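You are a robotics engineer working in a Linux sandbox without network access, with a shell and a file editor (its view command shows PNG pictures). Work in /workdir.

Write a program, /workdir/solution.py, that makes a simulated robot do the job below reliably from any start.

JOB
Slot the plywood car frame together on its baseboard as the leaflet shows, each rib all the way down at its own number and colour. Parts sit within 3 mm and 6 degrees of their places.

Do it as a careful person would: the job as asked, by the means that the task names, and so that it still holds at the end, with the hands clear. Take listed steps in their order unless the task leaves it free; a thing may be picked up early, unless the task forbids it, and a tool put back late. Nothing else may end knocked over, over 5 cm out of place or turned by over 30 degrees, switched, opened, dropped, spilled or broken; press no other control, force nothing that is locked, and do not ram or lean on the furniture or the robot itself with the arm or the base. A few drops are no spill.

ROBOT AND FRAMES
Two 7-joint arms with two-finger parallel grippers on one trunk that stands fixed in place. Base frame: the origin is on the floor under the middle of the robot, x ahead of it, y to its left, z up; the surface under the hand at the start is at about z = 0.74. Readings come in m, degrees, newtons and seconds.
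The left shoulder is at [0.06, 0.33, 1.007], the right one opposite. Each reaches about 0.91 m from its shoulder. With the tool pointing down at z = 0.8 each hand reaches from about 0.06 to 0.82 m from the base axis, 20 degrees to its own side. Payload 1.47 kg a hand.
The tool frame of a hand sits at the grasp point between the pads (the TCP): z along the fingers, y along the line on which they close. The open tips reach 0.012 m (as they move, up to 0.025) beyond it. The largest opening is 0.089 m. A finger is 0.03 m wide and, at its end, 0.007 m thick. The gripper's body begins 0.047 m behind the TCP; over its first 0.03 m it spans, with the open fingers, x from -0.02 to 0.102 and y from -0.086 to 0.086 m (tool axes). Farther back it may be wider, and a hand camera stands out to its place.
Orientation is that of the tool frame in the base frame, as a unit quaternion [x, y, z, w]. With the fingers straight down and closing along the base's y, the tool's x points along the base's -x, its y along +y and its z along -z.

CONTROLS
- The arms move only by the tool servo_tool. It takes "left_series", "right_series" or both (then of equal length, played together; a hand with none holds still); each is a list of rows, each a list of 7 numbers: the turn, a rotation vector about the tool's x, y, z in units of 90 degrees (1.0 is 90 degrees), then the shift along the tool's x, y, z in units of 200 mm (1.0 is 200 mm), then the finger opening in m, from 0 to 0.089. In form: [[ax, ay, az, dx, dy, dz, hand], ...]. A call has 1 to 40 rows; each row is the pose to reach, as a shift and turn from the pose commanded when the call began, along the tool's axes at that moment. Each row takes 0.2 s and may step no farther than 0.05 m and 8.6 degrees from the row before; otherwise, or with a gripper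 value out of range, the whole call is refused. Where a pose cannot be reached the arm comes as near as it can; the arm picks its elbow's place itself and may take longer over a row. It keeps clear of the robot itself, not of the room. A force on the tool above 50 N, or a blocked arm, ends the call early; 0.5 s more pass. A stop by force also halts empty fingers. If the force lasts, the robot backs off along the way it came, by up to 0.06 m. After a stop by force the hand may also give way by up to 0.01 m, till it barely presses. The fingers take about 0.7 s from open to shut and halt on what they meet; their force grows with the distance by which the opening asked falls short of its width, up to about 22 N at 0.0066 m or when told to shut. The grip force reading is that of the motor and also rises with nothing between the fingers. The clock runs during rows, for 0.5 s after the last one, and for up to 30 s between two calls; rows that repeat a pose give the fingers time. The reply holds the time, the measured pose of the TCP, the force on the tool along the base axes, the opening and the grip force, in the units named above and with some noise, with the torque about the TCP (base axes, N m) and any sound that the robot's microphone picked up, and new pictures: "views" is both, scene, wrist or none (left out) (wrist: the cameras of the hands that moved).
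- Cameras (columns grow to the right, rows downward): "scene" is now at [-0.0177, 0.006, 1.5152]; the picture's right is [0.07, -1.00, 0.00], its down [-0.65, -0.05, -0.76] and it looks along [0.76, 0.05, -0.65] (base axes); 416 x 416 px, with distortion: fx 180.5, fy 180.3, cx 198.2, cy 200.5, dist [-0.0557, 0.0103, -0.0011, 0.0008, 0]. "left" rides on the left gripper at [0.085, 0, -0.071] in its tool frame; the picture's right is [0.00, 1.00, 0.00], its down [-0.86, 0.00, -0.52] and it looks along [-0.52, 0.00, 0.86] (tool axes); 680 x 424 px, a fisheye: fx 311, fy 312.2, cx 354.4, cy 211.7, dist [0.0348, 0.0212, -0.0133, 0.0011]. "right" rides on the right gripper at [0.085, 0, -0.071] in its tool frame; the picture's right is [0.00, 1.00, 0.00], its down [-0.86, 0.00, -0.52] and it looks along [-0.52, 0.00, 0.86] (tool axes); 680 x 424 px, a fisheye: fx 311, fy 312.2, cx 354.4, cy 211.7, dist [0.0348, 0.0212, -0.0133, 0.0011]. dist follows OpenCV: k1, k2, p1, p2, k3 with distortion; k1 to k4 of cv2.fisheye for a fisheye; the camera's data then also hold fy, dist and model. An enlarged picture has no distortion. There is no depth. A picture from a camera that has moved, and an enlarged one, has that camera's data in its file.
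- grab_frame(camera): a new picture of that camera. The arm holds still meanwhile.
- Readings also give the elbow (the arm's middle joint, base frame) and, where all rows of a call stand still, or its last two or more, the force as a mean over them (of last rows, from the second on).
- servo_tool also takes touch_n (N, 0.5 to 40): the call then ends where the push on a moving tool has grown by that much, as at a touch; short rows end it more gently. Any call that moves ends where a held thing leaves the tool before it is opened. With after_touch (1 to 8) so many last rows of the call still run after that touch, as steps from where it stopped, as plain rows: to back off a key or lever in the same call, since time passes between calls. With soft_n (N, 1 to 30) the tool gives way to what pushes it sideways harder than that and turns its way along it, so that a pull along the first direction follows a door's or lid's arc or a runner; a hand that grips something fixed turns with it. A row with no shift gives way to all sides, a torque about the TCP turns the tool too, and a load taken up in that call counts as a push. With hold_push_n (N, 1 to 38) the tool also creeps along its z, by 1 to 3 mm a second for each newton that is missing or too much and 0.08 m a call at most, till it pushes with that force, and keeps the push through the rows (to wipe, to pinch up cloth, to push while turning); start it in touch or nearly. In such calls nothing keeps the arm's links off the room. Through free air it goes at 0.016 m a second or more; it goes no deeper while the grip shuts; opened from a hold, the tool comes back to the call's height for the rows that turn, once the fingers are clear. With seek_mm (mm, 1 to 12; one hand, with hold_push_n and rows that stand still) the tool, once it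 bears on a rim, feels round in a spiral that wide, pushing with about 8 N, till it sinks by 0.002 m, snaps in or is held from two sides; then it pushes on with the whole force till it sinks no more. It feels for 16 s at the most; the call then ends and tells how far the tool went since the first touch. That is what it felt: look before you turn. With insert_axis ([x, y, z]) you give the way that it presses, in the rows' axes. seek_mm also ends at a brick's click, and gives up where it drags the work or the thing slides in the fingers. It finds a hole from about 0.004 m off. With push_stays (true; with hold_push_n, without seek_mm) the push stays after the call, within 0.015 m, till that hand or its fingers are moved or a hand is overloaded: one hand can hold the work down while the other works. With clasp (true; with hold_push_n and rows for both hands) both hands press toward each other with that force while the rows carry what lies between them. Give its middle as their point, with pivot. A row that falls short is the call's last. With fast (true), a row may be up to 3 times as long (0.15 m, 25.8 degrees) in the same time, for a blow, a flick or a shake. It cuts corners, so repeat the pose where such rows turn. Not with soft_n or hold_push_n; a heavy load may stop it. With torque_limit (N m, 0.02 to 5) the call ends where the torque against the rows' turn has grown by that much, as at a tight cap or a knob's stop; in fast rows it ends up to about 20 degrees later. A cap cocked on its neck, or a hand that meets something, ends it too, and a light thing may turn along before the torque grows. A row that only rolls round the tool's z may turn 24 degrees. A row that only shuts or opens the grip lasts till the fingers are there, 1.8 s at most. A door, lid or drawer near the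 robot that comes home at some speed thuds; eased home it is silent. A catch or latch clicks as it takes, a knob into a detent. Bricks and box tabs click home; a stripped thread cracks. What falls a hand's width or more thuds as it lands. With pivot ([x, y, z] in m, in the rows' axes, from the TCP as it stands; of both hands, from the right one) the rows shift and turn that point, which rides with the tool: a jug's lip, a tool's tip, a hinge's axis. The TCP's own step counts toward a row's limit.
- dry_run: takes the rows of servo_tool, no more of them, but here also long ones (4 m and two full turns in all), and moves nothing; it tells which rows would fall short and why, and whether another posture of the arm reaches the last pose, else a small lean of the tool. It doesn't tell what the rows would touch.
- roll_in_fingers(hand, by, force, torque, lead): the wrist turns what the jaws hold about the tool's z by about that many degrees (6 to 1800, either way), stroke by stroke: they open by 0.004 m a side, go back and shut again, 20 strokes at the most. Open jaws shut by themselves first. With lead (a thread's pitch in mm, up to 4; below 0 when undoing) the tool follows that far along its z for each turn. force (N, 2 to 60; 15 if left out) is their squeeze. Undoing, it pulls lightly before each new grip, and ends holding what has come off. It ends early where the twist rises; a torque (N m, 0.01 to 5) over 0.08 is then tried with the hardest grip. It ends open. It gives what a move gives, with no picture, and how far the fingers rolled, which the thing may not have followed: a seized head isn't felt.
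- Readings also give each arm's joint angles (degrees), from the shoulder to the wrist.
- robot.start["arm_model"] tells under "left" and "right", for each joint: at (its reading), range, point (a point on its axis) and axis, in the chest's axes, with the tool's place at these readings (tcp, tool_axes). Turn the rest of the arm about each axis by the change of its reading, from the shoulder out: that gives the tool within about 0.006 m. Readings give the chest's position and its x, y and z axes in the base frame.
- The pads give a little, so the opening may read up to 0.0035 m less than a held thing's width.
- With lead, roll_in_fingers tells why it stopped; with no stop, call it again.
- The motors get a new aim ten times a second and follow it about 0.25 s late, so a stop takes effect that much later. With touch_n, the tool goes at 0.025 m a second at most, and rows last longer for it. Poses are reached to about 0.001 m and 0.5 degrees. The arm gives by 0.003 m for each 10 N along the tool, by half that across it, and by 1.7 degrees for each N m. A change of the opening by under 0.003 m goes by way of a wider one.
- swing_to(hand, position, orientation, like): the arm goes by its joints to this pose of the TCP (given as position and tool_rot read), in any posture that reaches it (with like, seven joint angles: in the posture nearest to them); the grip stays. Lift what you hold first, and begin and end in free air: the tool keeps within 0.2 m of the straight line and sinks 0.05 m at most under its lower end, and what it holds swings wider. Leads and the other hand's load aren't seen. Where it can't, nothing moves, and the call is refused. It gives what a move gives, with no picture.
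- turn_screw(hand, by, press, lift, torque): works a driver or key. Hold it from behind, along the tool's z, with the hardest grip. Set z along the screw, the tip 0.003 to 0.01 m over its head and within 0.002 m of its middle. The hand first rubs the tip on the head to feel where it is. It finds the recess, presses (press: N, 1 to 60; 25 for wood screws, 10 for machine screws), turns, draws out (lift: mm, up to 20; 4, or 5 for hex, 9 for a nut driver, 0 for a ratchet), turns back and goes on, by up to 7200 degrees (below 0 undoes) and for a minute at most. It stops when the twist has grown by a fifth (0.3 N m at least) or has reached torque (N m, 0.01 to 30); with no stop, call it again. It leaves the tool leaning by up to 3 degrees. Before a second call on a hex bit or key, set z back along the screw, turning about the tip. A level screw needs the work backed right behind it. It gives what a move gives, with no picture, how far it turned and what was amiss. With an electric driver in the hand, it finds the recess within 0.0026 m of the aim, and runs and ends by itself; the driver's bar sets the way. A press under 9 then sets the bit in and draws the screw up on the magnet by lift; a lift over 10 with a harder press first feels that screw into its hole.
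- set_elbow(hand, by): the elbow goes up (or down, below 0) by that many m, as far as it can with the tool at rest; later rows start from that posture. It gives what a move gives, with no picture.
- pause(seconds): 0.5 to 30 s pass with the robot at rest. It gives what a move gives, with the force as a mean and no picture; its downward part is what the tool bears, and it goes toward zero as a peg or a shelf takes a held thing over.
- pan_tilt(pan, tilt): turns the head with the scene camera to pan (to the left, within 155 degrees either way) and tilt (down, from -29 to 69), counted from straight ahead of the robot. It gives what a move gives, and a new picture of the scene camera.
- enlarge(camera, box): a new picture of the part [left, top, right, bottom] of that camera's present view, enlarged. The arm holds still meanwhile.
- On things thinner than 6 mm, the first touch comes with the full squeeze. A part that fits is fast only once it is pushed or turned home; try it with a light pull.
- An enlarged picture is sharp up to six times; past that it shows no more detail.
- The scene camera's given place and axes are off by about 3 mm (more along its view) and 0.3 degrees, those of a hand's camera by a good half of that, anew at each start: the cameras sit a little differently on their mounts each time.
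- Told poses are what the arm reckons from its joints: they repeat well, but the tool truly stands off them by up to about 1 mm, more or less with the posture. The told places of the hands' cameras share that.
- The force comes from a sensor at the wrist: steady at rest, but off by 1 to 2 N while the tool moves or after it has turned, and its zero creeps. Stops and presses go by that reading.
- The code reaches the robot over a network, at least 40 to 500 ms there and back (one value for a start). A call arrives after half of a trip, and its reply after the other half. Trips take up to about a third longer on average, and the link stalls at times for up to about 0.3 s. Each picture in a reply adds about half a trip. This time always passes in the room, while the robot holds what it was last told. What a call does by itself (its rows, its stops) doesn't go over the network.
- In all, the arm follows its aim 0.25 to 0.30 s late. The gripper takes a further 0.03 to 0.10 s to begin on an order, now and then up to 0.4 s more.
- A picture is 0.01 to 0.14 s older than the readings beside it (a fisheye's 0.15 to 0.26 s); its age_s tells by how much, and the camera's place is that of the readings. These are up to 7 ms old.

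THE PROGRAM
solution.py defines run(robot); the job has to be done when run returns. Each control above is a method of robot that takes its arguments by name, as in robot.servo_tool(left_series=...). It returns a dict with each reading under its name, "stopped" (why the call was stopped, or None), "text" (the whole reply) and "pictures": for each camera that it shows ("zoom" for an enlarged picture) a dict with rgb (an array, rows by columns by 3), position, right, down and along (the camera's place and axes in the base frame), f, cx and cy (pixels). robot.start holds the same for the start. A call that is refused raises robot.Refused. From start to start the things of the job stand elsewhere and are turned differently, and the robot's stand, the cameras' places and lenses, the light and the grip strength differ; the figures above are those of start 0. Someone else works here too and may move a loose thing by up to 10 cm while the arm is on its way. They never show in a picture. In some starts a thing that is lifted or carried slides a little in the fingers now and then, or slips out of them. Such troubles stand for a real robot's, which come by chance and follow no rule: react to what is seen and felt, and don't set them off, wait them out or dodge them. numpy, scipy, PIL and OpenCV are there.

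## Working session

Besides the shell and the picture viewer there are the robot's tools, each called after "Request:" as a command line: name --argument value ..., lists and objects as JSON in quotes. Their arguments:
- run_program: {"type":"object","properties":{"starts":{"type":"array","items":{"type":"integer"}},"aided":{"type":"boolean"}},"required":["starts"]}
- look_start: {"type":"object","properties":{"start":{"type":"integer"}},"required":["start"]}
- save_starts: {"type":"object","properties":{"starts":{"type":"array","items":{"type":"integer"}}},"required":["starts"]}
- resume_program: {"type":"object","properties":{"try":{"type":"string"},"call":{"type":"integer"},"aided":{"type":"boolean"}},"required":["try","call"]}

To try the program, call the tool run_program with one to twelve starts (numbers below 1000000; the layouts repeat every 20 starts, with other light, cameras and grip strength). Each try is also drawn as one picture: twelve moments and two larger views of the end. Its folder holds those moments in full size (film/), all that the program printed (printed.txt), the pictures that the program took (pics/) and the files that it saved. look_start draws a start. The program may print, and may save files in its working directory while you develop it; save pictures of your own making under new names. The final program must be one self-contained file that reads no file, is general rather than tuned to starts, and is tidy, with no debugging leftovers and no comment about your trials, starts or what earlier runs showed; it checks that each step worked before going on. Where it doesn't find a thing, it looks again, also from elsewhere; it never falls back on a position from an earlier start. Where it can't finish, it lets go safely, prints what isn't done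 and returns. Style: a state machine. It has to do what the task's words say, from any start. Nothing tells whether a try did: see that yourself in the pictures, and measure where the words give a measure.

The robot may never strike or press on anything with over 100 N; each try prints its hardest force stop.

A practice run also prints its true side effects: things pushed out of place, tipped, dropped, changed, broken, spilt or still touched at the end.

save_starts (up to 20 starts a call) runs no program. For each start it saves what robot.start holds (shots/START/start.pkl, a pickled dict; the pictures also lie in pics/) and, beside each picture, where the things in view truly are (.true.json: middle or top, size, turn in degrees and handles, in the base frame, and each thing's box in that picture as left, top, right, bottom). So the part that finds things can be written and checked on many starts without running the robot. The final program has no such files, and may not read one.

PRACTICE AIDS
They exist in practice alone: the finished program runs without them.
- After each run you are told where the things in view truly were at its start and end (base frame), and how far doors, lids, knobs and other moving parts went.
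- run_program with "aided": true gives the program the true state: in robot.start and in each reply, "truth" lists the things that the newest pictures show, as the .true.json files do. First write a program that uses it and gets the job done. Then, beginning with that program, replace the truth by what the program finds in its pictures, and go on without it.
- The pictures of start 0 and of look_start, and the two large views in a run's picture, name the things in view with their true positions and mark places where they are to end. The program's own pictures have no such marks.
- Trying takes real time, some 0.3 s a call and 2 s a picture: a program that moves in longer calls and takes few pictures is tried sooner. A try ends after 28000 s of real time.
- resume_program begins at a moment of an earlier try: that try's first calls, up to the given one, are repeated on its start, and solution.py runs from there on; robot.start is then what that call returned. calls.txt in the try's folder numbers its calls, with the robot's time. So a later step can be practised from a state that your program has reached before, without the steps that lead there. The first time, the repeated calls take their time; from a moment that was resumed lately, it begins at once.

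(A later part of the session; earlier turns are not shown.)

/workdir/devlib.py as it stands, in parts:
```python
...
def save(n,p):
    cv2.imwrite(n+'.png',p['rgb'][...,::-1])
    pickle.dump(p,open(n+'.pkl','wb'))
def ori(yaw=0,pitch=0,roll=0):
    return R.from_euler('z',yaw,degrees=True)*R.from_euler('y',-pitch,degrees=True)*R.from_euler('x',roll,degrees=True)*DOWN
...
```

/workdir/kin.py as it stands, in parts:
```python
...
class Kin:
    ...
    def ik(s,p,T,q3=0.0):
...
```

```bash
cd /workdir && cat > devlib2.py <<'E'
class Hand:
    def __init__(s,robot,side):
        s.robot=robot;s.side=side;s.kin=Kin(robot.start,side);s.grip=0.089;s.read(robot.start)
    def read(s,r):
        h=s.side;s.r=r
        s.p=np.array(r[h+'_position']);s.R=R.from_quat(r[h+'_tool_rot']);s.F=np.array(r[h+'_wrist_force']);s.M=np.array(r[h+'_torque'])
        s.q=np.array(r[h+'_joint angles']);s.w=r[h+'_grip_width']
    def log(s,tag):
        r=s.r
        extra=[l for l in r['text'].split('\n') if not l.startswith(('clock','left_','right_','chest','head'))]
        print(f"{r['clock']:.1f} {s.side} {tag} p={s.p} rot={np.round((s.R*ori(180).inv()).as_euler('ZYX',degrees=True),2)} F={s.F} M={s.M} w={s.w} g={r[s.side+'_grasp_force']} q={s.q}",extra or '')
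    def rel(s,d,w=np.zeros(3),grip=None,step=0.025,ang=7,hold=0,tag='rel',**kw):
        if grip is not None: s.grip=grip
        d=s.R.inv().apply(d);w=s.R.inv().apply(w)
        n=max(1,int(np.ceil(max(np.linalg.norm(d)/step,np.degrees(np.linalg.norm(w))/ang))))
        rows=[list(w*(i+1)/n/(np.pi/2))+list(d*(i+1)/n/0.2)+[s.grip] for i in range(n)]
        rows+=[rows[-1]]*hold
        r=s.robot.servo_tool(**{s.side+'_series':[[float(v) for v in x] for x in rows]},**kw)
        s.read(r);s.log(tag);return r
    def go(s,p,rot=None,tag='go',**kw):
        w=np.zeros(3) if rot is None else (rot*s.R.inv()).as_rotvec()
        return s.rel(np.array(p)-s.p,w,tag=tag+str(np.round(p,4)),**kw)
    def swing(s,p,rot):
        q=s.kin.ik(np.array(p),rot)
        r=s.robot.swing_to(hand=s.side,position=[float(v) for v in p],orientation=[float(v) for v in rot.as_quat()],like=[float(v) for v in np.degrees(q)])
        s.read(r);s.log('swing'+str(np.round(np.degrees(q),1)));return r
    def pic(s,name):
        r=s.robot.grab_frame(camera=s.side);p=r['pictures'][s.side];p['tcp']=s.p;p['rot']=s.R.as_quat();p['truth']=r.get('truth');save(name,p);return p
def tr(r,name):
    for e in r.get('truth') or []:
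        if name in e['name']: print('    truth',e['name'],e['centre'],e['yaw'],e['tilt'],e['foot_top_z'])
E
cat devlib.py kin.py devlib2.py > solution.py; cat >> solution.py <<'E'
def run(robot):
    np.set_printoptions(precision=4,suppress=True,linewidth=200)
    L=Hand(robot,'left'); Rr=Hand(robot,'right')
    T={e['name']:e for e in robot.start['truth']}
    bx,by=T['grooved baseboard']['centre'][:2]
    Rr.swing([bx-0.05,by-0.3,1.0],ori(-90))
    L.swing([bx,by+0.19,0.98],ori(90))
    for H,y,g,yaw in ((L,.19,-.034,90),(Rr,-.19,.034,-90)):
        o=ori(yaw)
        P=np.array([bx+.153,by+y+0.0,0.848])
        H.go(P+[0,0,0.05],o,grip=0.02)
        H.go(P+[0,0,0.05],o)
        H.pic(H.side+'_pre')
        H.go(P,o,step=0.015)
        H.go(P,o)
        H.rel([0,0,0],grip=0.0,hold=1,tag='close')
        pic=H.pic(H.side+'_held')
        H.rel([0,0,0.045],step=0.012,hold=2)
        Q=np.array([bx+g,by,0.848+0.012])
        H.go(Q+[0,0,0.03] if g<0 else Q+[0,-0.1,0.03],o)
        H.go(Q+[0,0,0.012],o)
        H.go(Q+[0,0,0.012],o,hold=2)
        pic=H.pic(H.side+'_hover');tr(pic,'profile')
        for i in range(9):
            H.rel([0,0,-0.002],hold=2,tag='down')
            if np.linalg.norm(H.F)>22:break
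        pic=H.pic(H.side+'_in');tr(pic,'profile')
        H.rel([0,0,0],grip=0.02,hold=1,tag='open')
        H.rel([0,0,0.08])
        pic=H.pic(H.side+'_out');tr(pic,'profile')
        H.go([bx,by+np.sign(y)*0.25,0.96],o)
    ribs=[('red',0.29,.047),('orange',-.335,.057),('yellow',-.245,.065),('green',.38,.089),('teal',-.29,.096),('blue',.245,.090),('purple',-.38,.075),('black',.335,.064)]
    o=ori(180)
    L.swing([bx,by+0.29,0.96],o);Rr.swing([bx,by-0.29,0.96],o)
    for i,(n,y,h) in enumerate(ribs):
        H=L if y>0 else Rr
        print('=====',n)
        up=0.008 if i<2 else 0.002
        P=np.array([bx+.035,by+y,0.752+h+up])
        H.go([P[0],P[1],0.9],o,grip=0.014)
        H.go([P[0],P[1],0.9],o)
        H.pic(n+'_pre')
        H.go(P,o,step=0.015)
        H.go(P,o)
        H.rel([0,0,0],grip=0.0,hold=1,tag='close')
        pic=H.pic(n+'_held')
        H.rel([0,0,0.135],step=0.02,hold=2)
        Q=np.array([bx,by-0.14+0.04*i,0.772+h+up])
        H.go(Q+[0,0,0.115],o)
        top=[54,65,75,95,101,97,82,72][i]/1000-0.008
        H.go(Q+[0,0,top+0.006],o)
        H.go(Q+[0,0,top+0.006],o,hold=2)
        pic=H.pic(n+'_hover');tr(pic,n)
        while H.p[2]>Q[2]-0.006:
            H.rel([0,0,-0.006 if H.p[2]>Q[2]+0.027 else -0.003],hold=2,tag='down')
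            if np.linalg.norm(H.F)>22:break
        pic=H.pic(n+'_in');tr(pic,n)
        H.rel([0,0,0],grip=0.016,hold=1,tag='open')
        H.go([Q[0],Q[1],0.93],o)
        pic=H.pic(n+'_out');tr(pic,n)
        H.go([bx,by+np.sign(y)*0.3,0.93],o)
E
```

```text
(no output)
```

Request:
run_program --starts '[3]' --aided true

```text
start 3: the program ran to its end; ended at 482 s after 365 calls; force stops 0; side effects: none; picture: runs/006_start3/film.png
truly, at the start (base frame, m): side profile middle [0.703, 0.195, 0.803], turned -90.0 degrees; side profile middle [0.703, -0.185, 0.803], turned -90.0 degrees; red taped rib middle [0.585, 0.295, 0.775], turned 0.0 degrees; orange taped rib middle [0.585, -0.33, 0.78], turned 0.0 degrees; yellow taped rib middle [0.585, -0.24, 0.784], turned 0.0 degrees; green taped rib middle [0.585, 0.385, 0.796], turned 0.0 degrees; teal taped rib middle [0.585, -0.285, 0.8], turned 0.0 degrees; blue taped rib middle [0.585, 0.25, 0.797], turned 0.0 degrees; purple taped rib middle [0.585, -0.375, 0.789], turned 0.0 degrees; black taped rib middle [0.585, 0.34, 0.784], turned 0.0 degrees; grooved baseboard middle [0.55, 0.005, 0.762], turned -90.0 degrees; frame board middle [0.585, 0.005, 0.752], turned -90.0 degrees
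truly, at the end (base frame, m): side profile middle [0.517, 0.005, 0.815], turned -90.0 degrees; side profile middle [0.585, 0.005, 0.815], turned -90.0 degrees; red taped rib middle [0.551, -0.135, 0.795], turned 0.0 degrees; orange taped rib middle [0.551, -0.095, 0.8], turned 0.0 degrees; yellow taped rib middle [0.525, -0.055, 0.824], turned 0.0 degrees; green taped rib middle [0.551, -0.016, 0.816], turned 0.0 degrees; teal taped rib middle [0.535, -0.287, 0.8], turned 2.0 degrees; blue taped rib middle [0.531, 0.215, 0.772], turned -7.0 degrees; purple taped rib middle [0.583, -0.375, 0.789], turned 0.0 degrees; black taped rib middle [0.551, 0.145, 0.804], turned 0.0 degrees; grooved baseboard middle [0.551, 0.005, 0.762], turned -90.0 degrees; frame board middle [0.585, 0.005, 0.752], turned -90.0 degrees
01 0.1453 0.839 ] rot=[-0.11  0.11 -0.11] F=[-0.9 -3.3  1.8] M=[ 0.51 -0.13 -0.01] w=0.0059 g=27.0 q=[ 17.1  19.4   3.8 114.2  -1.5  46.5  21.5] ["left joints allow a turn about the tool's z of: [230.0, -190.0]"]
470.2 left down p=[0.5506 0.1451 0.8377] rot=[-0.23  0.34 -0.12] F=[-1.1 -3.   5. ] M=[ 0.52  0.1  -0.01] w=0.0059 g=26.7 q=[ 17.   19.7   3.8 114.   -1.5  46.5  21.5] ["left joints allow a turn about the tool's z of: [230.0, -190.0]"]
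471.4 left down p=[0.5506 0.1449 0.8376] rot=[-0.11  0.23 -0.11] F=[-1.6 -2.2  8.5] M=[ 0.53  0.12 -0.02] w=0.0059 g=27.6 q=[ 17.   19.7   3.8 114.   -1.5  46.5  21.5] ["left joints allow a turn about the tool's z of: [230.0, -190.0]"]
472.7 left down p=[0.5506 0.1447 0.8376] rot=[-0.11 -0.   -0.11] F=[-4.6 -1.3 13.9] M=[ 0.57  0.08 -0.02] w=0.0059 g=27.4 q=[ 17.1  19.7   3.8 114.1  -1.6  46.3  21.7] ["left joints allow a turn about the tool's z of: [230.0, -190.0]"]
474.0 left down p=[0.5513 0.1447 0.8367] rot=[-0.23 -0.23 -0.11] F=[-5.9 -1.5 18. ] M=[ 0.53  0.07 -0.03] w=0.0059 g=26.5 q=[ 17.1  19.7   3.8 114.3  -1.7  45.8  21.6] ["left joints allow a turn about the tool's z of: [230.0, -190.0]"]
475.3 left down p=[0.5522 0.1444 0.8342] rot=[-0.11 -0.34 -0.23] F=[-5.4 -1.4 17.9] M=[0.56 0.02 0.  ] w=0.0059 g=27.3 q=[ 17.1  20.    3.7 114.3  -1.7  45.3  21.7] ["left joints allow a turn about the tool's z of: [230.0, -190.0]"]
476.6 left down p=[0.553  0.1445 0.8312] rot=[-0.11 -0.46 -0.11] F=[-4.4 -0.4 18.2] M=[ 0.59 -0.02 -0.03] w=0.0059 g=27.2 q=[ 17.2  20.4   3.7 114.4  -1.9  44.8  21.9] ["left joints allow a turn about the tool's z of: [230.0, -190.0]"]
    truth black taped rib [0.551, 0.145, 0.804] 0.0 0 [0.772, 0.836]
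478.4 left open p=[0.5528 0.1446 0.8312] rot=[-0.11 -0.46 -0.11] F=[-0.9 -3.3  2.1] M=[ 0.52 -0.13 -0.01] w=0.0161 g=0.1 q=[ 17.2  20.3   3.6 114.5  -1.9  44.8  21.9] ["left joints allow a turn about the tool's z of: [230.0, -190.0]"]
480.0 left go[0.55  0.145 0.93 ] p=[0.5478 0.1458 0.9199] rot=[-0.12  0.46 -0.12] F=[-0.6 -3.1  2. ] M=[ 0.48 -0.1  -0.01] w=0.0161 g=0.0 q=[ 16.8  12.5   4.1 109.3  -0.8  58.5  21.2] ["left joints allow a turn about the tool's z of: [200.0, -160.0]"]
    truth black taped rib [0.551, 0.145, 0.804] 0.0 0 [0.772, 0.836]
482.3 left go[0.55  0.305 0.93 ] p=[0.5488 0.3043 0.9307] rot=[0.23 0.11 0.23] F=[-1.  -3.   2.2] M=[ 0.46 -0.15 -0.01] w=0.0161 g=0.0 q=[  6.1   5.9  -3.1 116.    0.1  58.2   3.2] ["left joints allow a turn about the tool's z of: [180.0, -170.0]"]
```

```bash
cd /workdir; sed -e 's/ q=\[[^]]*\]//' -e 's/\["[a-z]* joints allow[^"]*"\]//' -e 's/  */ /g' runs/006_start3/printed.txt > v/p.txt; head -52 v/p.txt | cut -c1-230
```

```text
2.3 right swing[ 4.5 -6.6 0. 118.7 0. 67.9 -85.5] p=[ 0.5005 -0.2951 0.9997] rot=[90. 0. 0.16] F=[-0.1 0. 0.3] M=[ 0. -0.03 0.02] w=0.0889 g=0.1 
4.7 left swing[ 15.4 6.9 0. 106.4 -0. 66.7 -74.6] p=[0.5505 0.1954 0.9801] rot=[-89.84 -0.08 -0.24] F=[-0.7 -2.1 1.4] M=[ 0.32 -0.13 -0.01] w=0.0889 g=0.1 
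6.8 left go[0.703 0.195 0.898] p=[0.7024 0.1945 0.8983] rot=[-90.16 -0.08 0.08] F=[-0.9 -2.2 1.5] M=[ 0.33 -0.14 0.01] w=0.0196 g=0.1 
7.6 left go[0.703 0.195 0.898] p=[0.7032 0.1945 0.8982] rot=[-90.16 -0.16 0.16] F=[-0.9 -2.2 1.4] M=[ 0.34 -0.13 -0.01] w=0.0196 g=0.0 
9.3 left go[0.703 0.195 0.848] p=[0.7033 0.1953 0.8479] rot=[-90.16 0.41 0.24] F=[-0.8 -2. 1.5] M=[ 0.31 -0.12 0. ] w=0.0196 g=0.0 
10.2 left go[0.703 0.195 0.848] p=[0.703 0.195 0.8482] rot=[-89.6 0. -0.49] F=[-0.8 -2.3 1.5] M=[ 0.36 -0.13 0. ] w=0.0196 g=0.1 
11.5 left close p=[0.7031 0.1948 0.8483] rot=[-89.68 -0.08 -0.24] F=[-0.7 -2.2 1.3] M=[ 0.32 -0.13 -0.06] w=0.0059 g=26.7 
13.6 left rel p=[0.7025 0.195 0.893 ] rot=[-89.59 -0.08 -0.41] F=[-0.8 -2.4 0.3] M=[ 0.36 -0.13 -0.01] w=0.0059 g=27.3 
16.4 left go[0.516 0.005 0.89 ] p=[0.5167 0.0062 0.8895] rot=[-90.16 0. 0.16] F=[-0.2 -2.2 0.7] M=[ 0.34 -0.02 0.01] w=0.0059 g=27.4 
17.3 left go[0.516 0.005 0.872] p=[0.5153 0.0042 0.8722] rot=[-90.16 -0.16 0.32] F=[-0.7 -2.4 0.6] M=[ 0.37 -0.11 0. ] w=0.0059 g=27.3 
18.5 left go[0.516 0.005 0.872] p=[0.5166 0.0054 0.8719] rot=[-89.68 0. -0.32] F=[-0.8 -2.4 0.8] M=[ 0.36 -0.13 0. ] w=0.0059 g=27.4 
 truth side profile [0.516, 0.006, 0.826] -90.0 0 [0.775, 0.877]
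 truth side profile [0.703, -0.185, 0.803] -90.0 0 [0.752, 0.853]
20.0 left down p=[0.5165 0.0052 0.8699] rot=[-89.68 0. -0.32] F=[-0.9 -2.3 0.9] M=[ 0.35 -0.14 0. ] w=0.0059 g=27.1 
21.3 left down p=[0.5164 0.0054 0.8679] rot=[-89.6 0. -0.32] F=[-0.9 -2. 0.5] M=[ 0.31 -0.14 -0.01] w=0.0059 g=26.8 
22.6 left down p=[0.5163 0.0049 0.8656] rot=[-89.84 0. -0.32] F=[-0.7 -2.4 0.4] M=[ 0.37 -0.13 -0.08] w=0.0059 g=27.0 
23.9 left down p=[0.5164 0.0048 0.8641] rot=[-89.84 0. -0.32] F=[-0.7 -2.5 0.5] M=[ 0.35 -0.14 -0.09] w=0.0059 g=27.6 
25.1 left down p=[0.5162 0.0049 0.8614] rot=[-89.84 0. -0.32] F=[-0.7 -2.1 0.4] M=[ 0.33 -0.16 -0.09] w=0.0059 g=27.3 
26.4 left down p=[0.5162 0.0047 0.86 ] rot=[-89.84 0. -0.32] F=[-0.8 -2.6 1. ] M=[ 0.36 -0.16 -0.08] w=0.0059 g=27.3 
27.6 left down p=[0.5165 0.0047 0.86 ] rot=[-89.84 0. -0.32] F=[-2. -1.6 4.7] M=[ 0.42 -0.07 -0.08] w=0.0059 g=27.4 
28.9 left down p=[0.517 0.0047 0.86 ] rot=[-89.84 0. -0.32] F=[-3.1 -0.7 7.7] M=[ 0.51 0.04 -0.08] w=0.0059 g=26.9 
30.2 left down p=[0.5169 0.0047 0.86 ] rot=[-89.84 0. -0.32] F=[-3.5 0. 10.6] M=[ 0.49 0.02 -0.1 ] w=0.0059 g=27.1 
 truth side profile [0.517, 0.005, 0.815] -90.0 1 [0.764, 0.865]
 truth side profile [0.703, -0.185, 0.803] -90.0 0 [0.752, 0.853]
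32.1 left open p=[0.5167 0.0047 0.8599] rot=[-89.84 0. -0.32] F=[-0.9 -2.4 1.8] M=[ 0.37 -0.13 -0.01] w=0.0199 g=0.1 
33.5 left rel p=[0.516 0.0055 0.9338] rot=[-89.84 0. -0.32] F=[-0.8 -1.9 1.6] M=[ 0.31 -0.1 -0.01] w=0.0199 g=0.0 
 truth side profile [0.516, 0.005, 0.815] -90.0 0 [0.764, 0.865]
 truth side profile [0.703, -0.185, 0.803] -90.0 0 [0.752, 0.853]
36.6 left go[0.55 0.255 0.96 ] p=[0.5494 0.2545 0.96 ] rot=[-89.84 -0.08 -0.41] F=[-1.1 -2.4 1.3] M=[ 0.38 -0.16 -0.01] w=0.0199 g=0.1 
39.5 right go[ 0.703 -0.185 0.898] p=[ 0.7027 -0.1844 0.8996] rot=[90. 0.08 -0.24] F=[ 0.1 -0.2 0.6] M=[ 0.05 -0.01 0.01] w=0.0203 g=0.1 
40.4 right go[ 0.703 -0.185 0.898] p=[ 0.7025 -0.1849 0.8974] rot=[89.84 0.08 -0.24] F=[ 0.1 -0.3 0.2] M=[0.04 0.01 0.01] w=0.0203 g=0.0 
42.0 right go[ 0.703 -0.185 0.848] p=[ 0.7032 -0.1856 0.8475] rot=[90. 0.08 0.41] F=[ 0.1 -0.3 0. ] M=[0.04 0. 0.01] w=0.0203 g=0.0 
42.9 right go[ 0.703 -0.185 0.848] p=[ 0.7031 -0.1855 0.849 ] rot=[90. -0.41 -0.24] F=[ 0.3 -0.2 0.4] M=[0.03 0.04 0.01] w=0.0203 g=0.0 
44.2 right close p=[ 0.7029 -0.1854 0.8488] rot=[90. -0.41 -0.24] F=[-0.2 0. 0.4] M=[0.01 0.05 0.02] w=0.0059 g=27.5 
46.3 right rel p=[ 0.7033 -0.1846 0.8936] rot=[90. -0.41 -0.24] F=[ 0.4 -0.3 -0.9] M=[0.04 0.04 0. ] w=0.0059 g=28.1 
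48.1 right go[ 0.584 -0.095 0.89 ] p=[ 0.5836 -0.0958 0.8896] rot=[90.32 0.49 -0.16] F=[ 0.4 -0.2 -0.3] M=[-0.01 0.03 0.01] w=0.0059 g=27.2 
49.8 right go[0.584 0.005 0.872] p=[0.5844 0.006 0.8732] rot=[90.08 -0.73 0.24] F=[-0.2 -0.3 0.9] M=[0.29 0.06 0.08] w=0.0059 g=27.0 
51.1 right go[0.584 0.005 0.872] p=[0.5837 0.0046 0.872 ] rot=[89.68 -0.16 0.32] F=[-0.2 0.5 0.8] M=[0.29 0.07 0.08] w=0.0059 g=27.5 
 truth side profile [0.516, 0.005, 0.815] -90.0 0 [0.764, 0.865]
 truth side profile [0.584, 0.003, 0.825] -90.0 4 [0.764, 0.887]
52.6 right down p=[0.5837 0.0045 0.8702] rot=[89.68 -0.16 0.32] F=[-0.3 -1. 1.5] M=[0.27 0.06 0.09] w=0.0059 g=27.1 
53.9 right down p=[0.5838 0.0046 0.8685] rot=[89.68 -0.16 0.32] F=[-0.1 -1.2 1.5] M=[0.26 0.07 0.11] w=0.0059 g=27.0 
55.2 right down p=[0.5837 0.0041 0.8656] rot=[89.92 -0.08 0.24] F=[ 0.5 -1.2 1.3] M=[0.29 0.05 0.04] w=0.0059 g=27.6 
56.4 right down p=[0.5839 0.0045 0.8646] rot=[89.92 -0.08 0.08] F=[ 0.3 -0.2 2.3] M=[0.28 0.01 0.05] w=0.0059 g=27.6 
57.7 right down p=[0.5842 0.0048 0.8643] rot=[89.92 -0.08 0.24] F=[-0.4 -0.8 4.8] M=[0.27 0.12 0.07] w=0.0059 g=27.3 
59.0 right down p=[0.5843 0.0049 0.8643] rot=[90. -0.08 0.24] F=[-0.9 -0.1 6.2] M=[0.22 0.13 0.06] w=0.0059 g=27.5 
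60.3 right down p=[0.5845 0.0055 0.8639] rot=[90. -0.24 0.24] F=[-1.6 -0.1 8.8] M=[0.21 0.15 0.09] w=0.0059 g=27.8 
61.7 right down p=[0.584 0.005 0.86 ] rot=[89.92 0. 0.16] F=[-1. -1.6 7.5] M=[0.24 0.12 0.08] w=0.0059 g=27.5 
62.9 right down p=[0.5843 0.005 0.86 ] rot=[90. 0. 0.16] F=[-2.1 -1.6 10. ] M=[0.2 0.2 0.06] w=0.0059 g=27.6 
 truth side profile [0.516, 0.005, 0.815] -90.0 0 [0.764, 0.865]
 truth side profile [0.584, 0.005, 0.815] -90.0 0 [0.764, 0.865]
64.8 right open p=[0.584 0.005 0.8599] rot=[90. 0. 0.16] F=[ 0.2 -0.6 -0.1] M=[0.09 0.03 0.01] w=0.0199 g=0.1 
```

View /workdir/runs/006_start3/film.png

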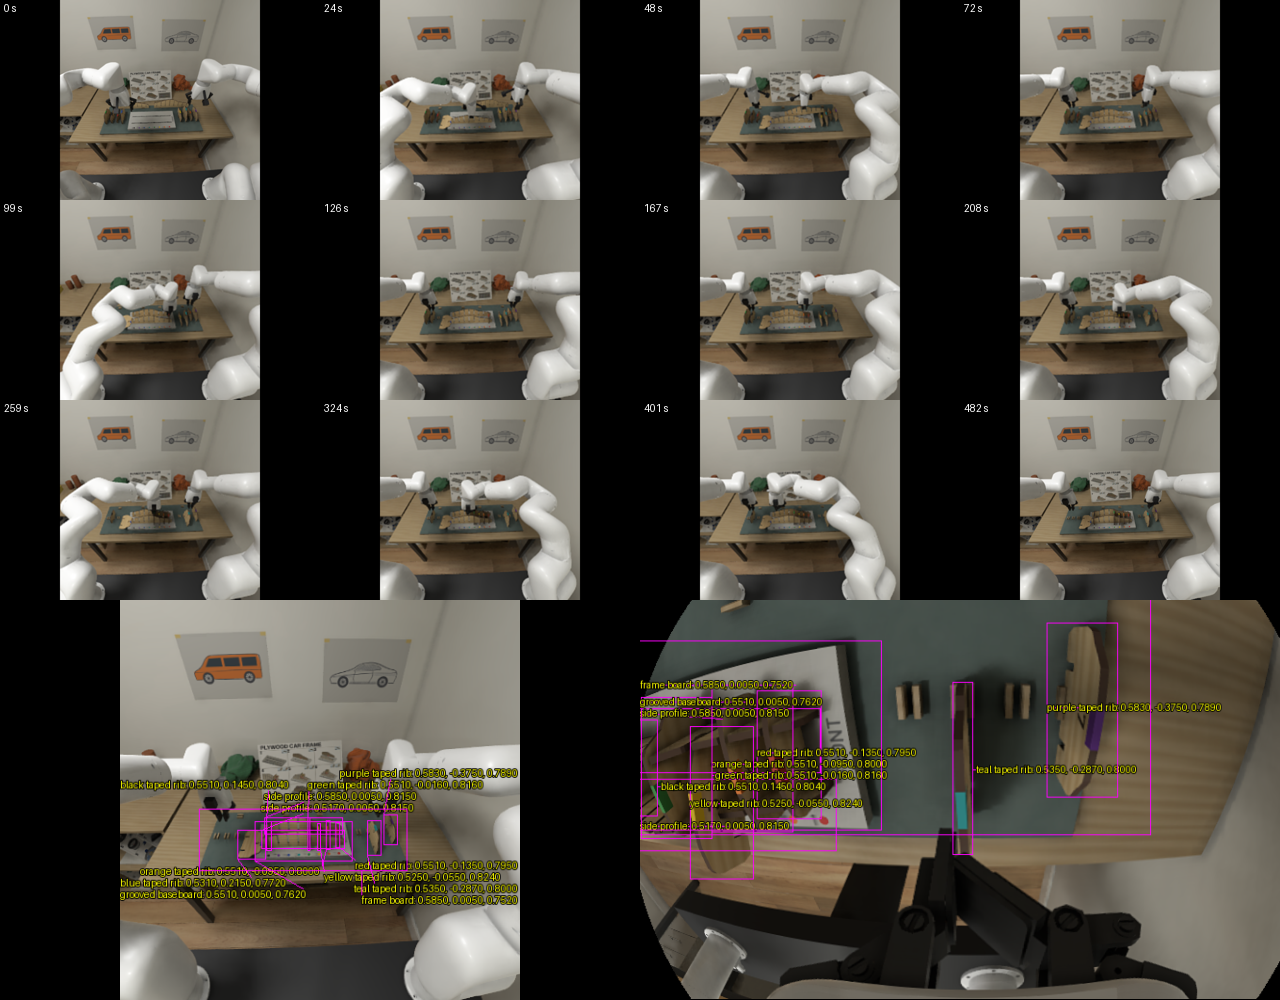

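```bash
cd /workdir && awk 'NR>52' v/p.txt | awk '{ if ($3=="down") {c++; if (c%4==0) print} else {c=0; print} }' | sed -e 's/ rot=\[[^]]*\]//' -e 's/ g=.*[0-9] \[/ [/' -e 's/ g=[0-9.]* *$//' | cut -c1-190 | sed -n '4,200p'
```

```text
69.6 right go[ 0.55 -0.245 0.96 ] p=[ 0.5488 -0.2457 0.9606] F=[ 0.3 0. -0.1] M=[0.01 0.03 0.01] w=0.0199
72.2 left swing[ 4.1 4.5 0. 112.7 -0. 62.7 4.1] p=[0.55 0.2946 0.9599] F=[-0.9 -3.4 2. ] M=[ 0.52 -0.13 -0.01] w=0.0199
74.7 right swing[ 5.2 4.6 0. 112.6 0. 62.8 5.2] p=[ 0.5501 -0.2844 0.9604] F=[ 0.2 -0.5 0.5] M=[0.07 0. 0.01] w=0.0199
===== red
75.9 left go[0.585 0.295 0.9 ] p=[0.5856 0.2953 0.9007] F=[-1.1 -3.1 2.4] M=[ 0.47 -0.16 -0.02] w=0.014
76.8 left go[0.585 0.295 0.9 ] p=[0.5847 0.2956 0.9001] F=[-1.2 -3.1 2.3] M=[ 0.48 -0.16 -0.01] w=0.014
79.1 left go[0.585 0.295 0.807] p=[0.5847 0.2943 0.8056] F=[-1.2 -3.1 2.1] M=[ 0.49 -0.16 0. ] w=0.014
80.0 left go[0.585 0.295 0.807] p=[0.5852 0.2954 0.8075] F=[-1. -3.2 1.9] M=[ 0.49 -0.16 -0.01] w=0.014
81.3 left close p=[0.5852 0.2953 0.8075] F=[-1. -3.1 2.1] M=[ 0.48 -0.15 0. ] w=0.0059
84.0 left rel p=[0.5854 0.2953 0.943 ] F=[-0.8 -3.2 1.8] M=[ 0.48 -0.12 0. ] w=0.0059
88.3 left go[ 0.55 -0.135 0.942] p=[ 0.5513 -0.1352 0.9415] F=[-1.1 -3.1 1.9] M=[ 0.48 -0.16 -0.01] w=0.0059
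89.6 left go[ 0.55 -0.135 0.879] p=[ 0.5499 -0.1351 0.8799] F=[-0.9 -3. 2.3] M=[ 0.46 -0.13 0.01] w=0.0059
90.9 left go[ 0.55 -0.135 0.879] p=[ 0.5494 -0.1347 0.8788] F=[-1.1 -2.9 2. ] M=[ 0.45 -0.16 0. ] w=0.0059
 truth red taped rib [0.55, -0.135, 0.847] 0.0 0 [0.823, 0.87]
96.3 left down p=[ 0.55 -0.1345 0.8545] F=[-0.9 -3.2 2.1] M=[ 0.5 -0.14 0. ] w=0.0059
101.4 left down p=[ 0.5497 -0.1349 0.8396] F=[-0.9 -3.1 1.9] M=[ 0.48 -0.14 -0.01] w=0.0059
106.5 left down p=[ 0.5505 -0.1347 0.8277] F=[-1.1 -3. 2.3] M=[ 0.49 -0.18 0. ] w=0.0059
111.6 left down p=[ 0.5508 -0.1359 0.8275] F=[-5.5 1.2 17.6] M=[ 0.64 -0.04 0. ] w=0.0059
 truth red taped rib [0.551, -0.136, 0.795] 0.0 0 [0.772, 0.819]
117.3 left open p=[ 0.5528 -0.136 0.8197] F=[-1.2 -3.2 2. ] M=[ 0.5 -0.18 0. ] w=0.0161
119.2 left go[ 0.55 -0.135 0.93 ] p=[ 0.5476 -0.1342 0.9168] F=[-1.2 -3. 2.2] M=[ 0.48 -0.17 -0.01] w=0.0161
 truth red taped rib [0.551, -0.136, 0.795] 0.0 0 [0.772, 0.819]
123.7 left go[0.55 0.305 0.93 ] p=[0.5509 0.305 0.9284] F=[-0.8 -3. 2.2] M=[ 0.49 -0.12 0. ] w=0.0161
===== orange
125.3 right go[ 0.585 -0.33 0.9 ] p=[ 0.5849 -0.3307 0.8991] F=[0.2 0. 0.6] M=[0. 0.01 0.01] w=0.014
126.1 right go[ 0.585 -0.33 0.9 ] p=[ 0.5855 -0.3299 0.9009] F=[0.1 0.1 0.1] M=[ 0. -0.01 0.01] w=0.014
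128.2 right go[ 0.585 -0.33 0.817] p=[ 0.5849 -0.3298 0.8162] F=[ 0.2 -0.2 0.3] M=[0.03 0.01 0.02] w=0.014
129.1 right go[ 0.585 -0.33 0.817] p=[ 0.5847 -0.3299 0.8173] F=[ 0.1 -0.1 0.3] M=[ 0.02 -0.01 0.01] w=0.014
130.3 right close p=[ 0.5848 -0.3299 0.8173] F=[ 0.1 -0.3 0.2] M=[0.03 0. 0.01] w=0.0059
133.1 right rel p=[ 0.5848 -0.3298 0.9527] F=[-0.2 -0.4 -0.1] M=[ 0.05 -0.05 0.01] w=0.0059
135.8 right go[ 0.55 -0.095 0.952] p=[ 0.5493 -0.0951 0.9519] F=[ 0.8 -0.4 -0.1] M=[0.05 0.09 0.03] w=0.0059
137.1 right go[ 0.55 -0.095 0.9 ] p=[ 0.5501 -0.0951 0.8995] F=[ 0.4 -0.4 -0.1] M=[0.05 0.03 0.02] w=0.0059
138.4 right go[ 0.55 -0.095 0.9 ] p=[ 0.5501 -0.0951 0.8999] F=[ 0.3 -0.2 -0.2] M=[0.02 0.03 0.01] w=0.0059
 truth orange taped rib [0.551, -0.095, 0.863] 0.0 0 [0.835, 0.891]
143.7 right down p=[ 0.5493 -0.0947 0.8764] F=[ 0.3 0. -0.1] M=[-0.01 0. 0.01] w=0.0059
148.8 right down p=[ 0.5498 -0.0953 0.8558] F=[0.3 0.1 0.2] M=[-0.02 0.02 0.01] w=0.0059
153.8 right down p=[ 0.5502 -0.0954 0.8432] F=[ 0.3 -0.4 0.2] M=[0.06 0.02 0.01] w=0.0059
158.9 right down p=[ 0.5506 -0.095 0.8375] F=[-2.1 -2.2 9.7] M=[-0.03 0.22 0.02] w=0.0059
164.0 right down p=[ 0.5527 -0.0943 0.8304] F=[-3.2 -2.5 15.7] M=[-0.07 0.05 0.03] w=0.0059
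 truth orange taped rib [0.551, -0.094, 0.8] 0.0 0 [0.772, 0.829]
165.9 right open p=[ 0.5526 -0.0944 0.8304] F=[ 0.2 -0.4 -0.1] M=[0.06 0. 0.01] w=0.0161
167.4 right go[ 0.55 -0.095 0.93 ] p=[ 0.5481 -0.0957 0.9187] F=[ 0.1 -0.2 0.1] M=[0.02 0.01 0.01] w=0.0161
 truth orange taped rib [0.551, -0.095, 0.8] 0.0 0 [0.772, 0.829]
169.9 right go[ 0.55 -0.295 0.93 ] p=[ 0.5491 -0.2946 0.9305] F=[ 0. -0.2 0.2] M=[ 0.02 -0.02 0.01] w=0.0161
===== yellow
171.2 right go[ 0.585 -0.24 0.9 ] p=[ 0.586 -0.2399 0.8998] F=[ 0.5 -0.2 0.3] M=[0.03 0.05 0.01] w=0.014
172.0 right go[ 0.585 -0.24 0.9 ] p=[ 0.5846 -0.2412 0.8998] F=[ 0.2 -0.3 0.1] M=[0.04 0. 0.01] w=0.014
174.1 right go[ 0.585 -0.24 0.819] p=[ 0.5893 -0.238 0.8291] F=[ 0.6 0.3 19.2] M=[ 0.22 -0.51 0.17] w=0.0168
175.2 right go[ 0.585 -0.24 0.819] p=[ 0.5802 -0.241 0.8091] F=[ 0.6 -0.2 0.6] M=[0.04 0.03 0.02] w=0.014
176.4 right close p=[ 0.5802 -0.2406 0.8095] F=[0.3 2. 0.8] M=[ 0.18 -0.01 0.06] w=0.0059
179.1 right rel p=[ 0.5806 -0.241 0.9442] F=[ 0.2 -0.2 0.2] M=[ 0.03 -0.02 0.01] w=0.0059
181.4 right go[ 0.55 -0.055 0.954] p=[ 0.5501 -0.0549 0.9545] F=[ 0.5 -0.5 -0.1] M=[0.07 0.02 0.01] w=0.0059
182.5 right go[ 0.55 -0.055 0.912] p=[ 0.55 -0.0547 0.9121] F=[ 0.1 -0.1 0.3] M=[ 0.02 -0.03 0.02] w=0.0059
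183.7 right go[ 0.55 -0.055 0.912] p=[ 0.5496 -0.0555 0.9117] F=[ 0. -0.4 -0.1] M=[ 0.05 -0.04 0.01] w=0.0059
 truth yellow taped rib [0.504, -0.055, 0.886] 0.0 0 [0.854, 0.919]
189.2 right down p=[ 0.5494 -0.0553 0.8876] F=[-0.2 -0.4 -0.1] M=[ 0.06 -0.06 0.02] w=0.0059
194.3 right down p=[ 0.5498 -0.0552 0.8637] F=[ 0.2 -0.7 -0.2] M=[ 0.1 -0.01 0.01] w=0.0059
199.3 right down p=[ 0.5502 -0.0551 0.8519] F=[ 0.3 -0.7 -0.4] M=[0.1 0.02 0.01] w=0.0059
204.5 right down p=[ 0.553 -0.0543 0.8459] F=[ 2.3 -1. 8.8] M=[-0.01 0.2 0.04] w=0.0059
209.6 right down p=[ 0.5559 -0.0548 0.8362] F=[ 6. -0.5 8.7] M=[0.09 0.03 0.02] w=0.0059
 truth yellow taped rib [0.517, -0.055, 0.828] 0.0 28 [0.77, 0.887]
214.1 right open p=[ 0.5564 -0.0546 0.8314] F=[-0.1 -0.4 0.1] M=[ 0.05 -0.03 0.01] w=0.0161
215.6 right go[ 0.55 -0.055 0.93 ] p=[ 0.5451 -0.055 0.9199] F=[ 0.4 -0.7 -0.1] M=[0.1 0.04 0.01] w=0.0161
 truth yellow taped rib [0.524, -0.055, 0.824] 0.0 21 [0.771, 0.878]
218.5 right go[ 0.55 -0.295 0.93 ] p=[ 0.5484 -0.2948 0.9298] F=[ 0.5 -0.5 0.2] M=[0.09 0.06 0.02] w=0.0161
===== green
220.0 left go[0.585 0.385 0.9 ] p=[0.5854 0.3857 0.9001] F=[-0.9 -3. 2.4] M=[ 0.48 -0.14 -0.01] w=0.0136
220.8 left go[0.585 0.385 0.9 ] p=[0.585 0.3843 0.8996] F=[-1. -2.8 2. ] M=[ 0.43 -0.13 -0.01] w=0.0136
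222.5 left go[0.585 0.385 0.843] p=[0.5854 0.3852 0.8431] F=[-1.4 -3.1 2.5] M=[ 0.49 -0.21 -0.01] w=0.0136
223.4 left go[0.585 0.385 0.843] p=[0.5852 0.3852 0.8429] F=[-1.1 -2.9 2.1] M=[ 0.46 -0.16 -0.02] w=0.0136
224.7 left close p=[0.5853 0.3853 0.843 ] F=[-1.1 -2.8 2.4] M=[ 0.47 -0.18 -0.01] w=0.0059
227.4 left rel p=[0.5845 0.3846 0.9782] F=[-1.2 -2.9 1.6] M=[ 0.46 -0.17 -0.02] w=0.0059
231.5 left go[ 0.55 -0.015 0.978] p=[ 0.549 -0.0146 0.9784] F=[-0.7 -2.9 2. ] M=[ 0.47 -0.11 0. ] w=0.0059
232.5 left go[ 0.55 -0.015 0.956] p=[ 0.5505 -0.0153 0.955 ] F=[-1.1 -3.2 2.2] M=[ 0.49 -0.16 -0.01] w=0.0059
233.8 left go[ 0.55 -0.015 0.956] p=[ 0.5503 -0.0148 0.9562] F=[-1.2 -3.1 2. ] M=[ 0.47 -0.17 -0.01] w=0.0059
 truth green taped rib [0.55, -0.015, 0.91] 0.0 0 [0.865, 0.954]
239.1 left down p=[ 0.5501 -0.0148 0.9327] F=[-1. -3.1 1.6] M=[ 0.48 -0.15 -0.01] w=0.0059
244.2 left down p=[ 0.5497 -0.015 0.9083] F=[-1.2 -3.2 1.7] M=[ 0.49 -0.18 -0.01] w=0.0059
249.3 left down p=[ 0.55 -0.0154 0.8846] F=[-0.8 -3. 1.8] M=[ 0.46 -0.13 -0.01] w=0.0059
254.3 left down p=[ 0.5505 -0.0154 0.872 ] F=[-1.4 -3.1 1.7] M=[ 0.49 -0.19 -0.01] w=0.0059
259.4 left down p=[ 0.5507 -0.0156 0.8631] F=[-1.4 -2.7 5. ] M=[ 0.51 -0.01 -0.03] w=0.0059
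264.5 left down p=[ 0.5518 -0.016 0.86 ] F=[-5.4 0.4 18.2] M=[ 0.65 -0.1 0.01] w=0.0059
 truth green taped rib [0.551, -0.016, 0.816] 0.0 0 [0.772, 0.861]
269.0 left open p=[ 0.553 -0.0158 0.8544] F=[-1.2 -3.2 2.1] M=[ 0.49 -0.17 -0.02] w=0.0161
270.5 left go[ 0.55 -0.015 0.93 ] p=[ 0.5476 -0.0146 0.9184] F=[-1.2 -2.8 1.8] M=[ 0.44 -0.18 -0.01] w=0.0161
 truth green taped rib [0.551, -0.016, 0.816] 0.0 0 [0.772, 0.861]
274.0 left go[0.55 0.305 0.93 ] p=[0.5518 0.3049 0.9313] F=[-1.1 -2.9 1.9] M=[ 0.45 -0.17 -0.01] w=0.0161
===== teal
275.6 right go[ 0.585 -0.285 0.9 ] p=[ 0.5858 -0.2851 0.9006] F=[ 0. -0.2 0.3] M=[ 0.03 -0.02 0.01] w=0.014
276.5 right go[ 0.585 -0.285 0.9 ] p=[ 0.5848 -0.2854 0.9004] F=[ 0.2 -0.3 0.1] M=[0.04 0.01 0.01] w=0.014
278.2 right go[ 0.585 -0.285 0.85 ] p=[ 0.5883 -0.2843 0.862 ] F=[-3.6 -0.6 18.7] M=[ 0.12 0.31 -0.01] w=0.0196
279.6 right go[ 0.585 -0.285 0.85 ] p=[ 0.588 -0.2845 0.8566] F=[-0.5 0.1 25.8] M=[ 0.16 0.34 -0.09] w=0.0245
280.6 right close p=[ 0.5882 -0.2848 0.856 ] F=[ 0.2 0. 24.6] M=[ 0.18 0.34 -0.09] w=0.0248
282.2 right rel p=[ 0.5823 -0.2853 0.8712] F=[ 0.6 -0.7 1.6] M=[0.1 0.05 0.02] w=0.0252 ["right joints allow a turn about the tool's z of: [180.0, -190.0]", 'stopped in row 4 (right hand): t
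285.7 right go[0.55 0.025 0.985] p=[0.5499 0.0249 0.9828] F=[ 0.7 -0.5 -0.2] M=[0.08 0.08 0.01] w=0.0252
286.7 right go[0.55 0.025 0.969] p=[0.5498 0.0245 0.9699] F=[ 0.1 -0.4 -0.1] M=[0.06 0. 0.01] w=0.0252
288.0 right go[0.55 0.025 0.969] p=[0.5505 0.0256 0.9689] F=[ 0.4 -0.4 0.3] M=[0.05 0.04 0.01] w=0.0252
 truth teal taped rib [0.535, -0.286, 0.8] 2.0 0 [0.752, 0.848]
293.2 right down p=[0.5503 0.0257 0.9444] F=[ 0.5 -0.4 0. ] M=[0.06 0.05 0.01] w=0.0252
298.4 right down p=[0.5501 0.0259 0.9205] F=[ 0.2 -0.5 0. ] M=[0.08 0.01 0.01] w=0.0252
303.5 right down p=[0.55 0.0251 0.8965] F=[ 0.1 -0.3 0.2] M=[ 0.04 -0.01 0.01] w=0.0252
308.6 right down p=[0.5505 0.0255 0.8847] F=[ 0.1 -0.2 0.2] M=[0.03 0. 0.01] w=0.0252
313.8 right down p=[0.5506 0.025 0.8726] F=[-0.2 -0.4 0.1] M=[ 0.07 -0.04 0.01] w=0.0252
 truth teal taped rib [0.535, -0.286, 0.8] 2.0 0 [0.752, 0.848]
323.8 right open p=[0.5499 0.0253 0.8636] F=[ 0.2 -0.6 0.2] M=[0.08 0.01 0. ] w=0.0252
325.1 right go[0.55 0.025 0.93 ] p=[0.5503 0.0253 0.9303] F=[ 0. -0.3 -0.3] M=[ 0.04 -0.03 0. ] w=0.0252
 truth teal taped rib [0.535, -0.286, 0.8] 2.0 0 [0.752, 0.848]
328.6 right go[ 0.55 -0.295 0.93 ] p=[ 0.5478 -0.2957 0.9284] F=[-0.2 -0.3 -0.1] M=[ 0.04 -0.05 0. ] w=0.0252
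===== blue
330.7 left go[0.585 0.25 0.9 ] p=[0.585 0.2504 0.9005] F=[-1.2 -2.8 2. ] M=[ 0.42 -0.18 -0.02] w=0.014
332.3 left go[0.585 0.25 0.9 ] p=[0.5847 0.2494 0.8991] F=[-1.2 -2.9 2.2] M=[ 0.45 -0.18 -0.02] w=0.014
334.0 left go[0.585 0.25 0.844] p=[0.585 0.2502 0.8449] F=[-0.8 -2.9 2.4] M=[ 0.46 -0.12 -0.01] w=0.014
334.8 left go[0.585 0.25 0.844] p=[0.5852 0.25 0.8436] F=[-0.9 -2.9 2.2] M=[ 0.45 -0.14 0. ] w=0.014
336.1 left close p=[0.5852 0.25 0.8437] F=[-0.8 -3.1 2.2] M=[ 0.48 -0.11 -0.01] w=0.0
338.8 left rel p=[0.5854 0.2501 0.9784] F=[-0.9 -3.1 2.1] M=[ 0.46 -0.15 -0.01] w=0.0
341.2 left go[0.55 0.065 0.979] p=[0.5492 0.065 0.9794] F=[-1.2 -3.1 2.4] M=[ 0.47 -0.17 -0.01] w=0.0
342.1 left go[0.55 0.065 0.959] p=[0.5503 0.0655 0.9599] F=[-1.1 -3.1 2.4] M=[ 0.49 -0.17 -0.02] w=0.0
343.4 left go[0.55 0.065 0.959] p=[0.55 0.065 0.9578] F=[-1.2 -3.2 2.2] M=[ 0.49 -0.18 0. ] w=0.0
 truth blue taped rib [0.531, 0.215, 0.772] -7.0 81 [0.761, 0.783]
348.6 left down p=[0.5499 0.0646 0.9343] F=[-0.6 -3.2 2. ] M=[ 0.49 -0.1 -0.01] w=0.0
353.7 left down p=[0.5508 0.0652 0.91 ] F=[-1. -2.7 2.2] M=[ 0.4 -0.15 -0.01] w=0.0
358.9 left down p=[0.5509 0.0643 0.8862] F=[-1.2 -2.7 2.3] M=[ 0.41 -0.18 -0.01] w=0.0
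364.0 left down p=[0.55 0.0647 0.8745] F=[-0.8 -2.9 2.2] M=[ 0.46 -0.11 -0.01] w=0.0
369.1 left down p=[0.5503 0.0643 0.8624] F=[-1.2 -2.7 2.2] M=[ 0.41 -0.17 0. ] w=0.0
 truth blue taped rib [0.531, 0.215, 0.772] -7.0 81 [0.761, 0.783]
373.1 left open p=[0.5507 0.0652 0.8565] F=[-1. -3.1 2.2] M=[ 0.48 -0.14 -0.01] w=0.0161
374.4 left go[0.55 0.065 0.93 ] p=[0.5493 0.0649 0.9294] F=[-0.9 -3. 2.2] M=[ 0.46 -0.12 -0.01] w=0.0161
 truth blue taped rib [0.531, 0.215, 0.772] -7.0 81 [0.761, 0.783]
377.3 left go[0.55 0.305 0.93 ] p=[0.5488 0.3045 0.9304] F=[-1.3 -3. 2.1] M=[ 0.47 -0.18 -0.01] w=0.0161
===== purple
378.8 right go[ 0.585 -0.375 0.9 ] p=[ 0.5859 -0.3755 0.9001] F=[ 0.5 -0.2 -0.3] M=[0.02 0.06 0.01] w=0.0252
379.6 right go[ 0.585 -0.375 0.9 ] p=[ 0.5843 -0.3738 0.8999] F=[ 0.3 -0.2 0.1] M=[0.03 0.03 0.01] w=0.0252
381.5 right go[ 0.585 -0.375 0.829] p=[ 0.5864 -0.3755 0.8343] F=[-3. 0.2 9.2] M=[-0.03 0.05 0. ] w=0.0252
382.4 right go[ 0.585 -0.375 0.829] p=[ 0.5864 -0.3759 0.8343] F=[-4.7 0.2 17.7] M=[-0.06 0.14 0.02] w=0.0252
388.2 right close p=[ 0.5864 -0.3755 0.8342] F=[-4.1 0.3 17.4] M=[-0.02 0.15 0.04] w=0.0252
390.9 right rel p=[ 0.5852 -0.3752 0.9589] F=[ 0.3 -0.4 0.1] M=[0.06 0.02 0.01] w=0.0252
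395.6 right go[0.55 0.105 0.964] p=[0.5482 0.1043 0.965 ] F=[ 0.9 -0.4 -0.1] M=[0.03 0.09 0.01] w=0.0252
396.7 right go[0.55 0.105 0.929] p=[0.5502 0.1045 0.9286] F=[ 0. -0.6 0.1] M=[0.08 0. 0.01] w=0.0252
397.9 right go[0.55 0.105 0.929] p=[0.5499 0.1059 0.9294] F=[ 0.1 -0.4 0.2] M=[0.06 0.01 0.01] w=0.0252
 truth purple taped rib [0.583, -0.375, 0.789] 0.0 0 [0.752, 0.827]
403.3 right down p=[0.5498 0.106 0.9049] F=[0.2 0. 0. ] M=[-0.01 0.02 0.01] w=0.0252
408.4 right down p=[0.5492 0.1056 0.8804] F=[ 0.4 -0.4 -0.1] M=[0.05 0.04 0.01] w=0.0252
413.5 right down p=[0.5499 0.1059 0.8659] F=[ 0.2 -0.5 -0.1] M=[0.06 0. 0.01] w=0.0252
418.7 right down p=[0.5498 0.106 0.8543] F=[ 0. 0.1 -0.2] M=[-0.02 -0.03 0.01] w=0.0252
423.9 right down p=[0.5493 0.106 0.8424] F=[ 0.2 -0.3 0. ] M=[0.03 0.01 0.01] w=0.0252
 truth purple taped rib [0.583, -0.375, 0.789] 0.0 0 [0.752, 0.827]
430.0 right open p=[0.5493 0.106 0.8424] F=[ 0.4 -0.2 0. ] M=[0.01 0.03 0.01] w=0.0252
431.6 right go[0.55 0.105 0.93 ] p=[0.5503 0.1051 0.9297] F=[ 0.4 -0.4 0.2] M=[0.05 0.03 0.01] w=0.0252
 truth purple taped rib [0.583, -0.375, 0.789] 0.0 0 [0.752, 0.827]
435.9 right go[ 0.55 -0.295 0.93 ] p=[ 0.5497 -0.2955 0.9298] F=[0.6 0.1 0.2] M=[-0.02 0.08 0.01] w=0.0252
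===== black
437.2 left go[0.585 0.34 0.9 ] p=[0.5859 0.3404 0.9002] F=[-1.2 -3. 2.6] M=[ 0.47 -0.18 -0.01] w=0.0136
438.1 left go[0.585 0.34 0.9 ] p=[0.5844 0.3402 0.9005] F=[-1.4 -2.9 2.1] M=[ 0.45 -0.21 -0.02] w=0.0136
440.1 left go[0.585 0.34 0.818] p=[0.5848 0.3403 0.8179] F=[-1.2 -3.1 2.3] M=[ 0.49 -0.19 0. ] w=0.0136
441.0 left go[0.585 0.34 0.818] p=[0.5847 0.3404 0.8179] F=[-0.8 -3. 2.4] M=[ 0.47 -0.13 -0.01] w=0.0136
442.3 left close p=[0.5847 0.3395 0.8178] F=[-0.8 -3.2 2.5] M=[ 0.49 -0.14 -0.02] w=0.0059
445.0 left rel p=[0.5849 0.3393 0.9528] F=[-1. -3.1 1.9] M=[ 0.47 -0.15 -0.02] w=0.0059
447.2 left go[0.55 0.145 0.953] p=[0.551 0.1449 0.952 ] F=[-0.6 -2.9 2. ] M=[ 0.42 -0.08 -0.01] w=0.0059
448.3 left go[0.55 0.145 0.908] p=[0.5498 0.1446 0.9082] F=[-0.7 -3.1 2. ] M=[ 0.49 -0.11 0. ] w=0.0059
449.6 left go[0.55 0.145 0.908] p=[0.5497 0.1449 0.9086] F=[-0.8 -3.2 1.9] M=[ 0.5 -0.12 -0.01] w=0.0059
 truth black taped rib [0.55, 0.145, 0.874] 0.0 0 [0.842, 0.907]
454.9 left down p=[0.5501 0.1448 0.8841] F=[-0.7 -3.3 2.2] M=[ 0.51 -0.11 -0.01] w=0.0059
460.0 left down p=[0.5496 0.145 0.8601] F=[-1.1 -3.1 2.2] M=[ 0.47 -0.16 -0.01] w=0.0059
465.1 left down p=[0.5501 0.1447 0.8482] F=[-0.7 -2.9 2. ] M=[ 0.46 -0.11 -0.01] w=0.0059
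470.2 left down p=[0.5506 0.1451 0.8377] F=[-1.1 -3. 5. ] M=[ 0.52 0.1 -0.01] w=0.0059
475.3 left down p=[0.5522 0.1444 0.8342] F=[-5.4 -1.4 17.9] M=[0.56 0.02 0. ] w=0.0059
 truth black taped rib [0.551, 0.145, 0.804] 0.0 0 [0.772, 0.836]
478.4 left open p=[0.5528 0.1446 0.8312] F=[-0.9 -3.3 2.1] M=[ 0.52 -0.13 -0.01] w=0.0161
480.0 left go[0.55 0.145 0.93 ] p=[0.5478 0.1458 0.9199] F=[-0.6 -3.1 2. ] M=[ 0.48 -0.1 -0.01] w=0.0161
 truth black taped rib [0.551, 0.145, 0.804] 0.0 0 [0.772, 0.836]
482.3 left go[0.55 0.305 0.93 ] p=[0.5488 0.3043 0.9307] F=[-1. -3. 2.2] M=[ 0.46 -0.15 -0.01] w=0.0161
```

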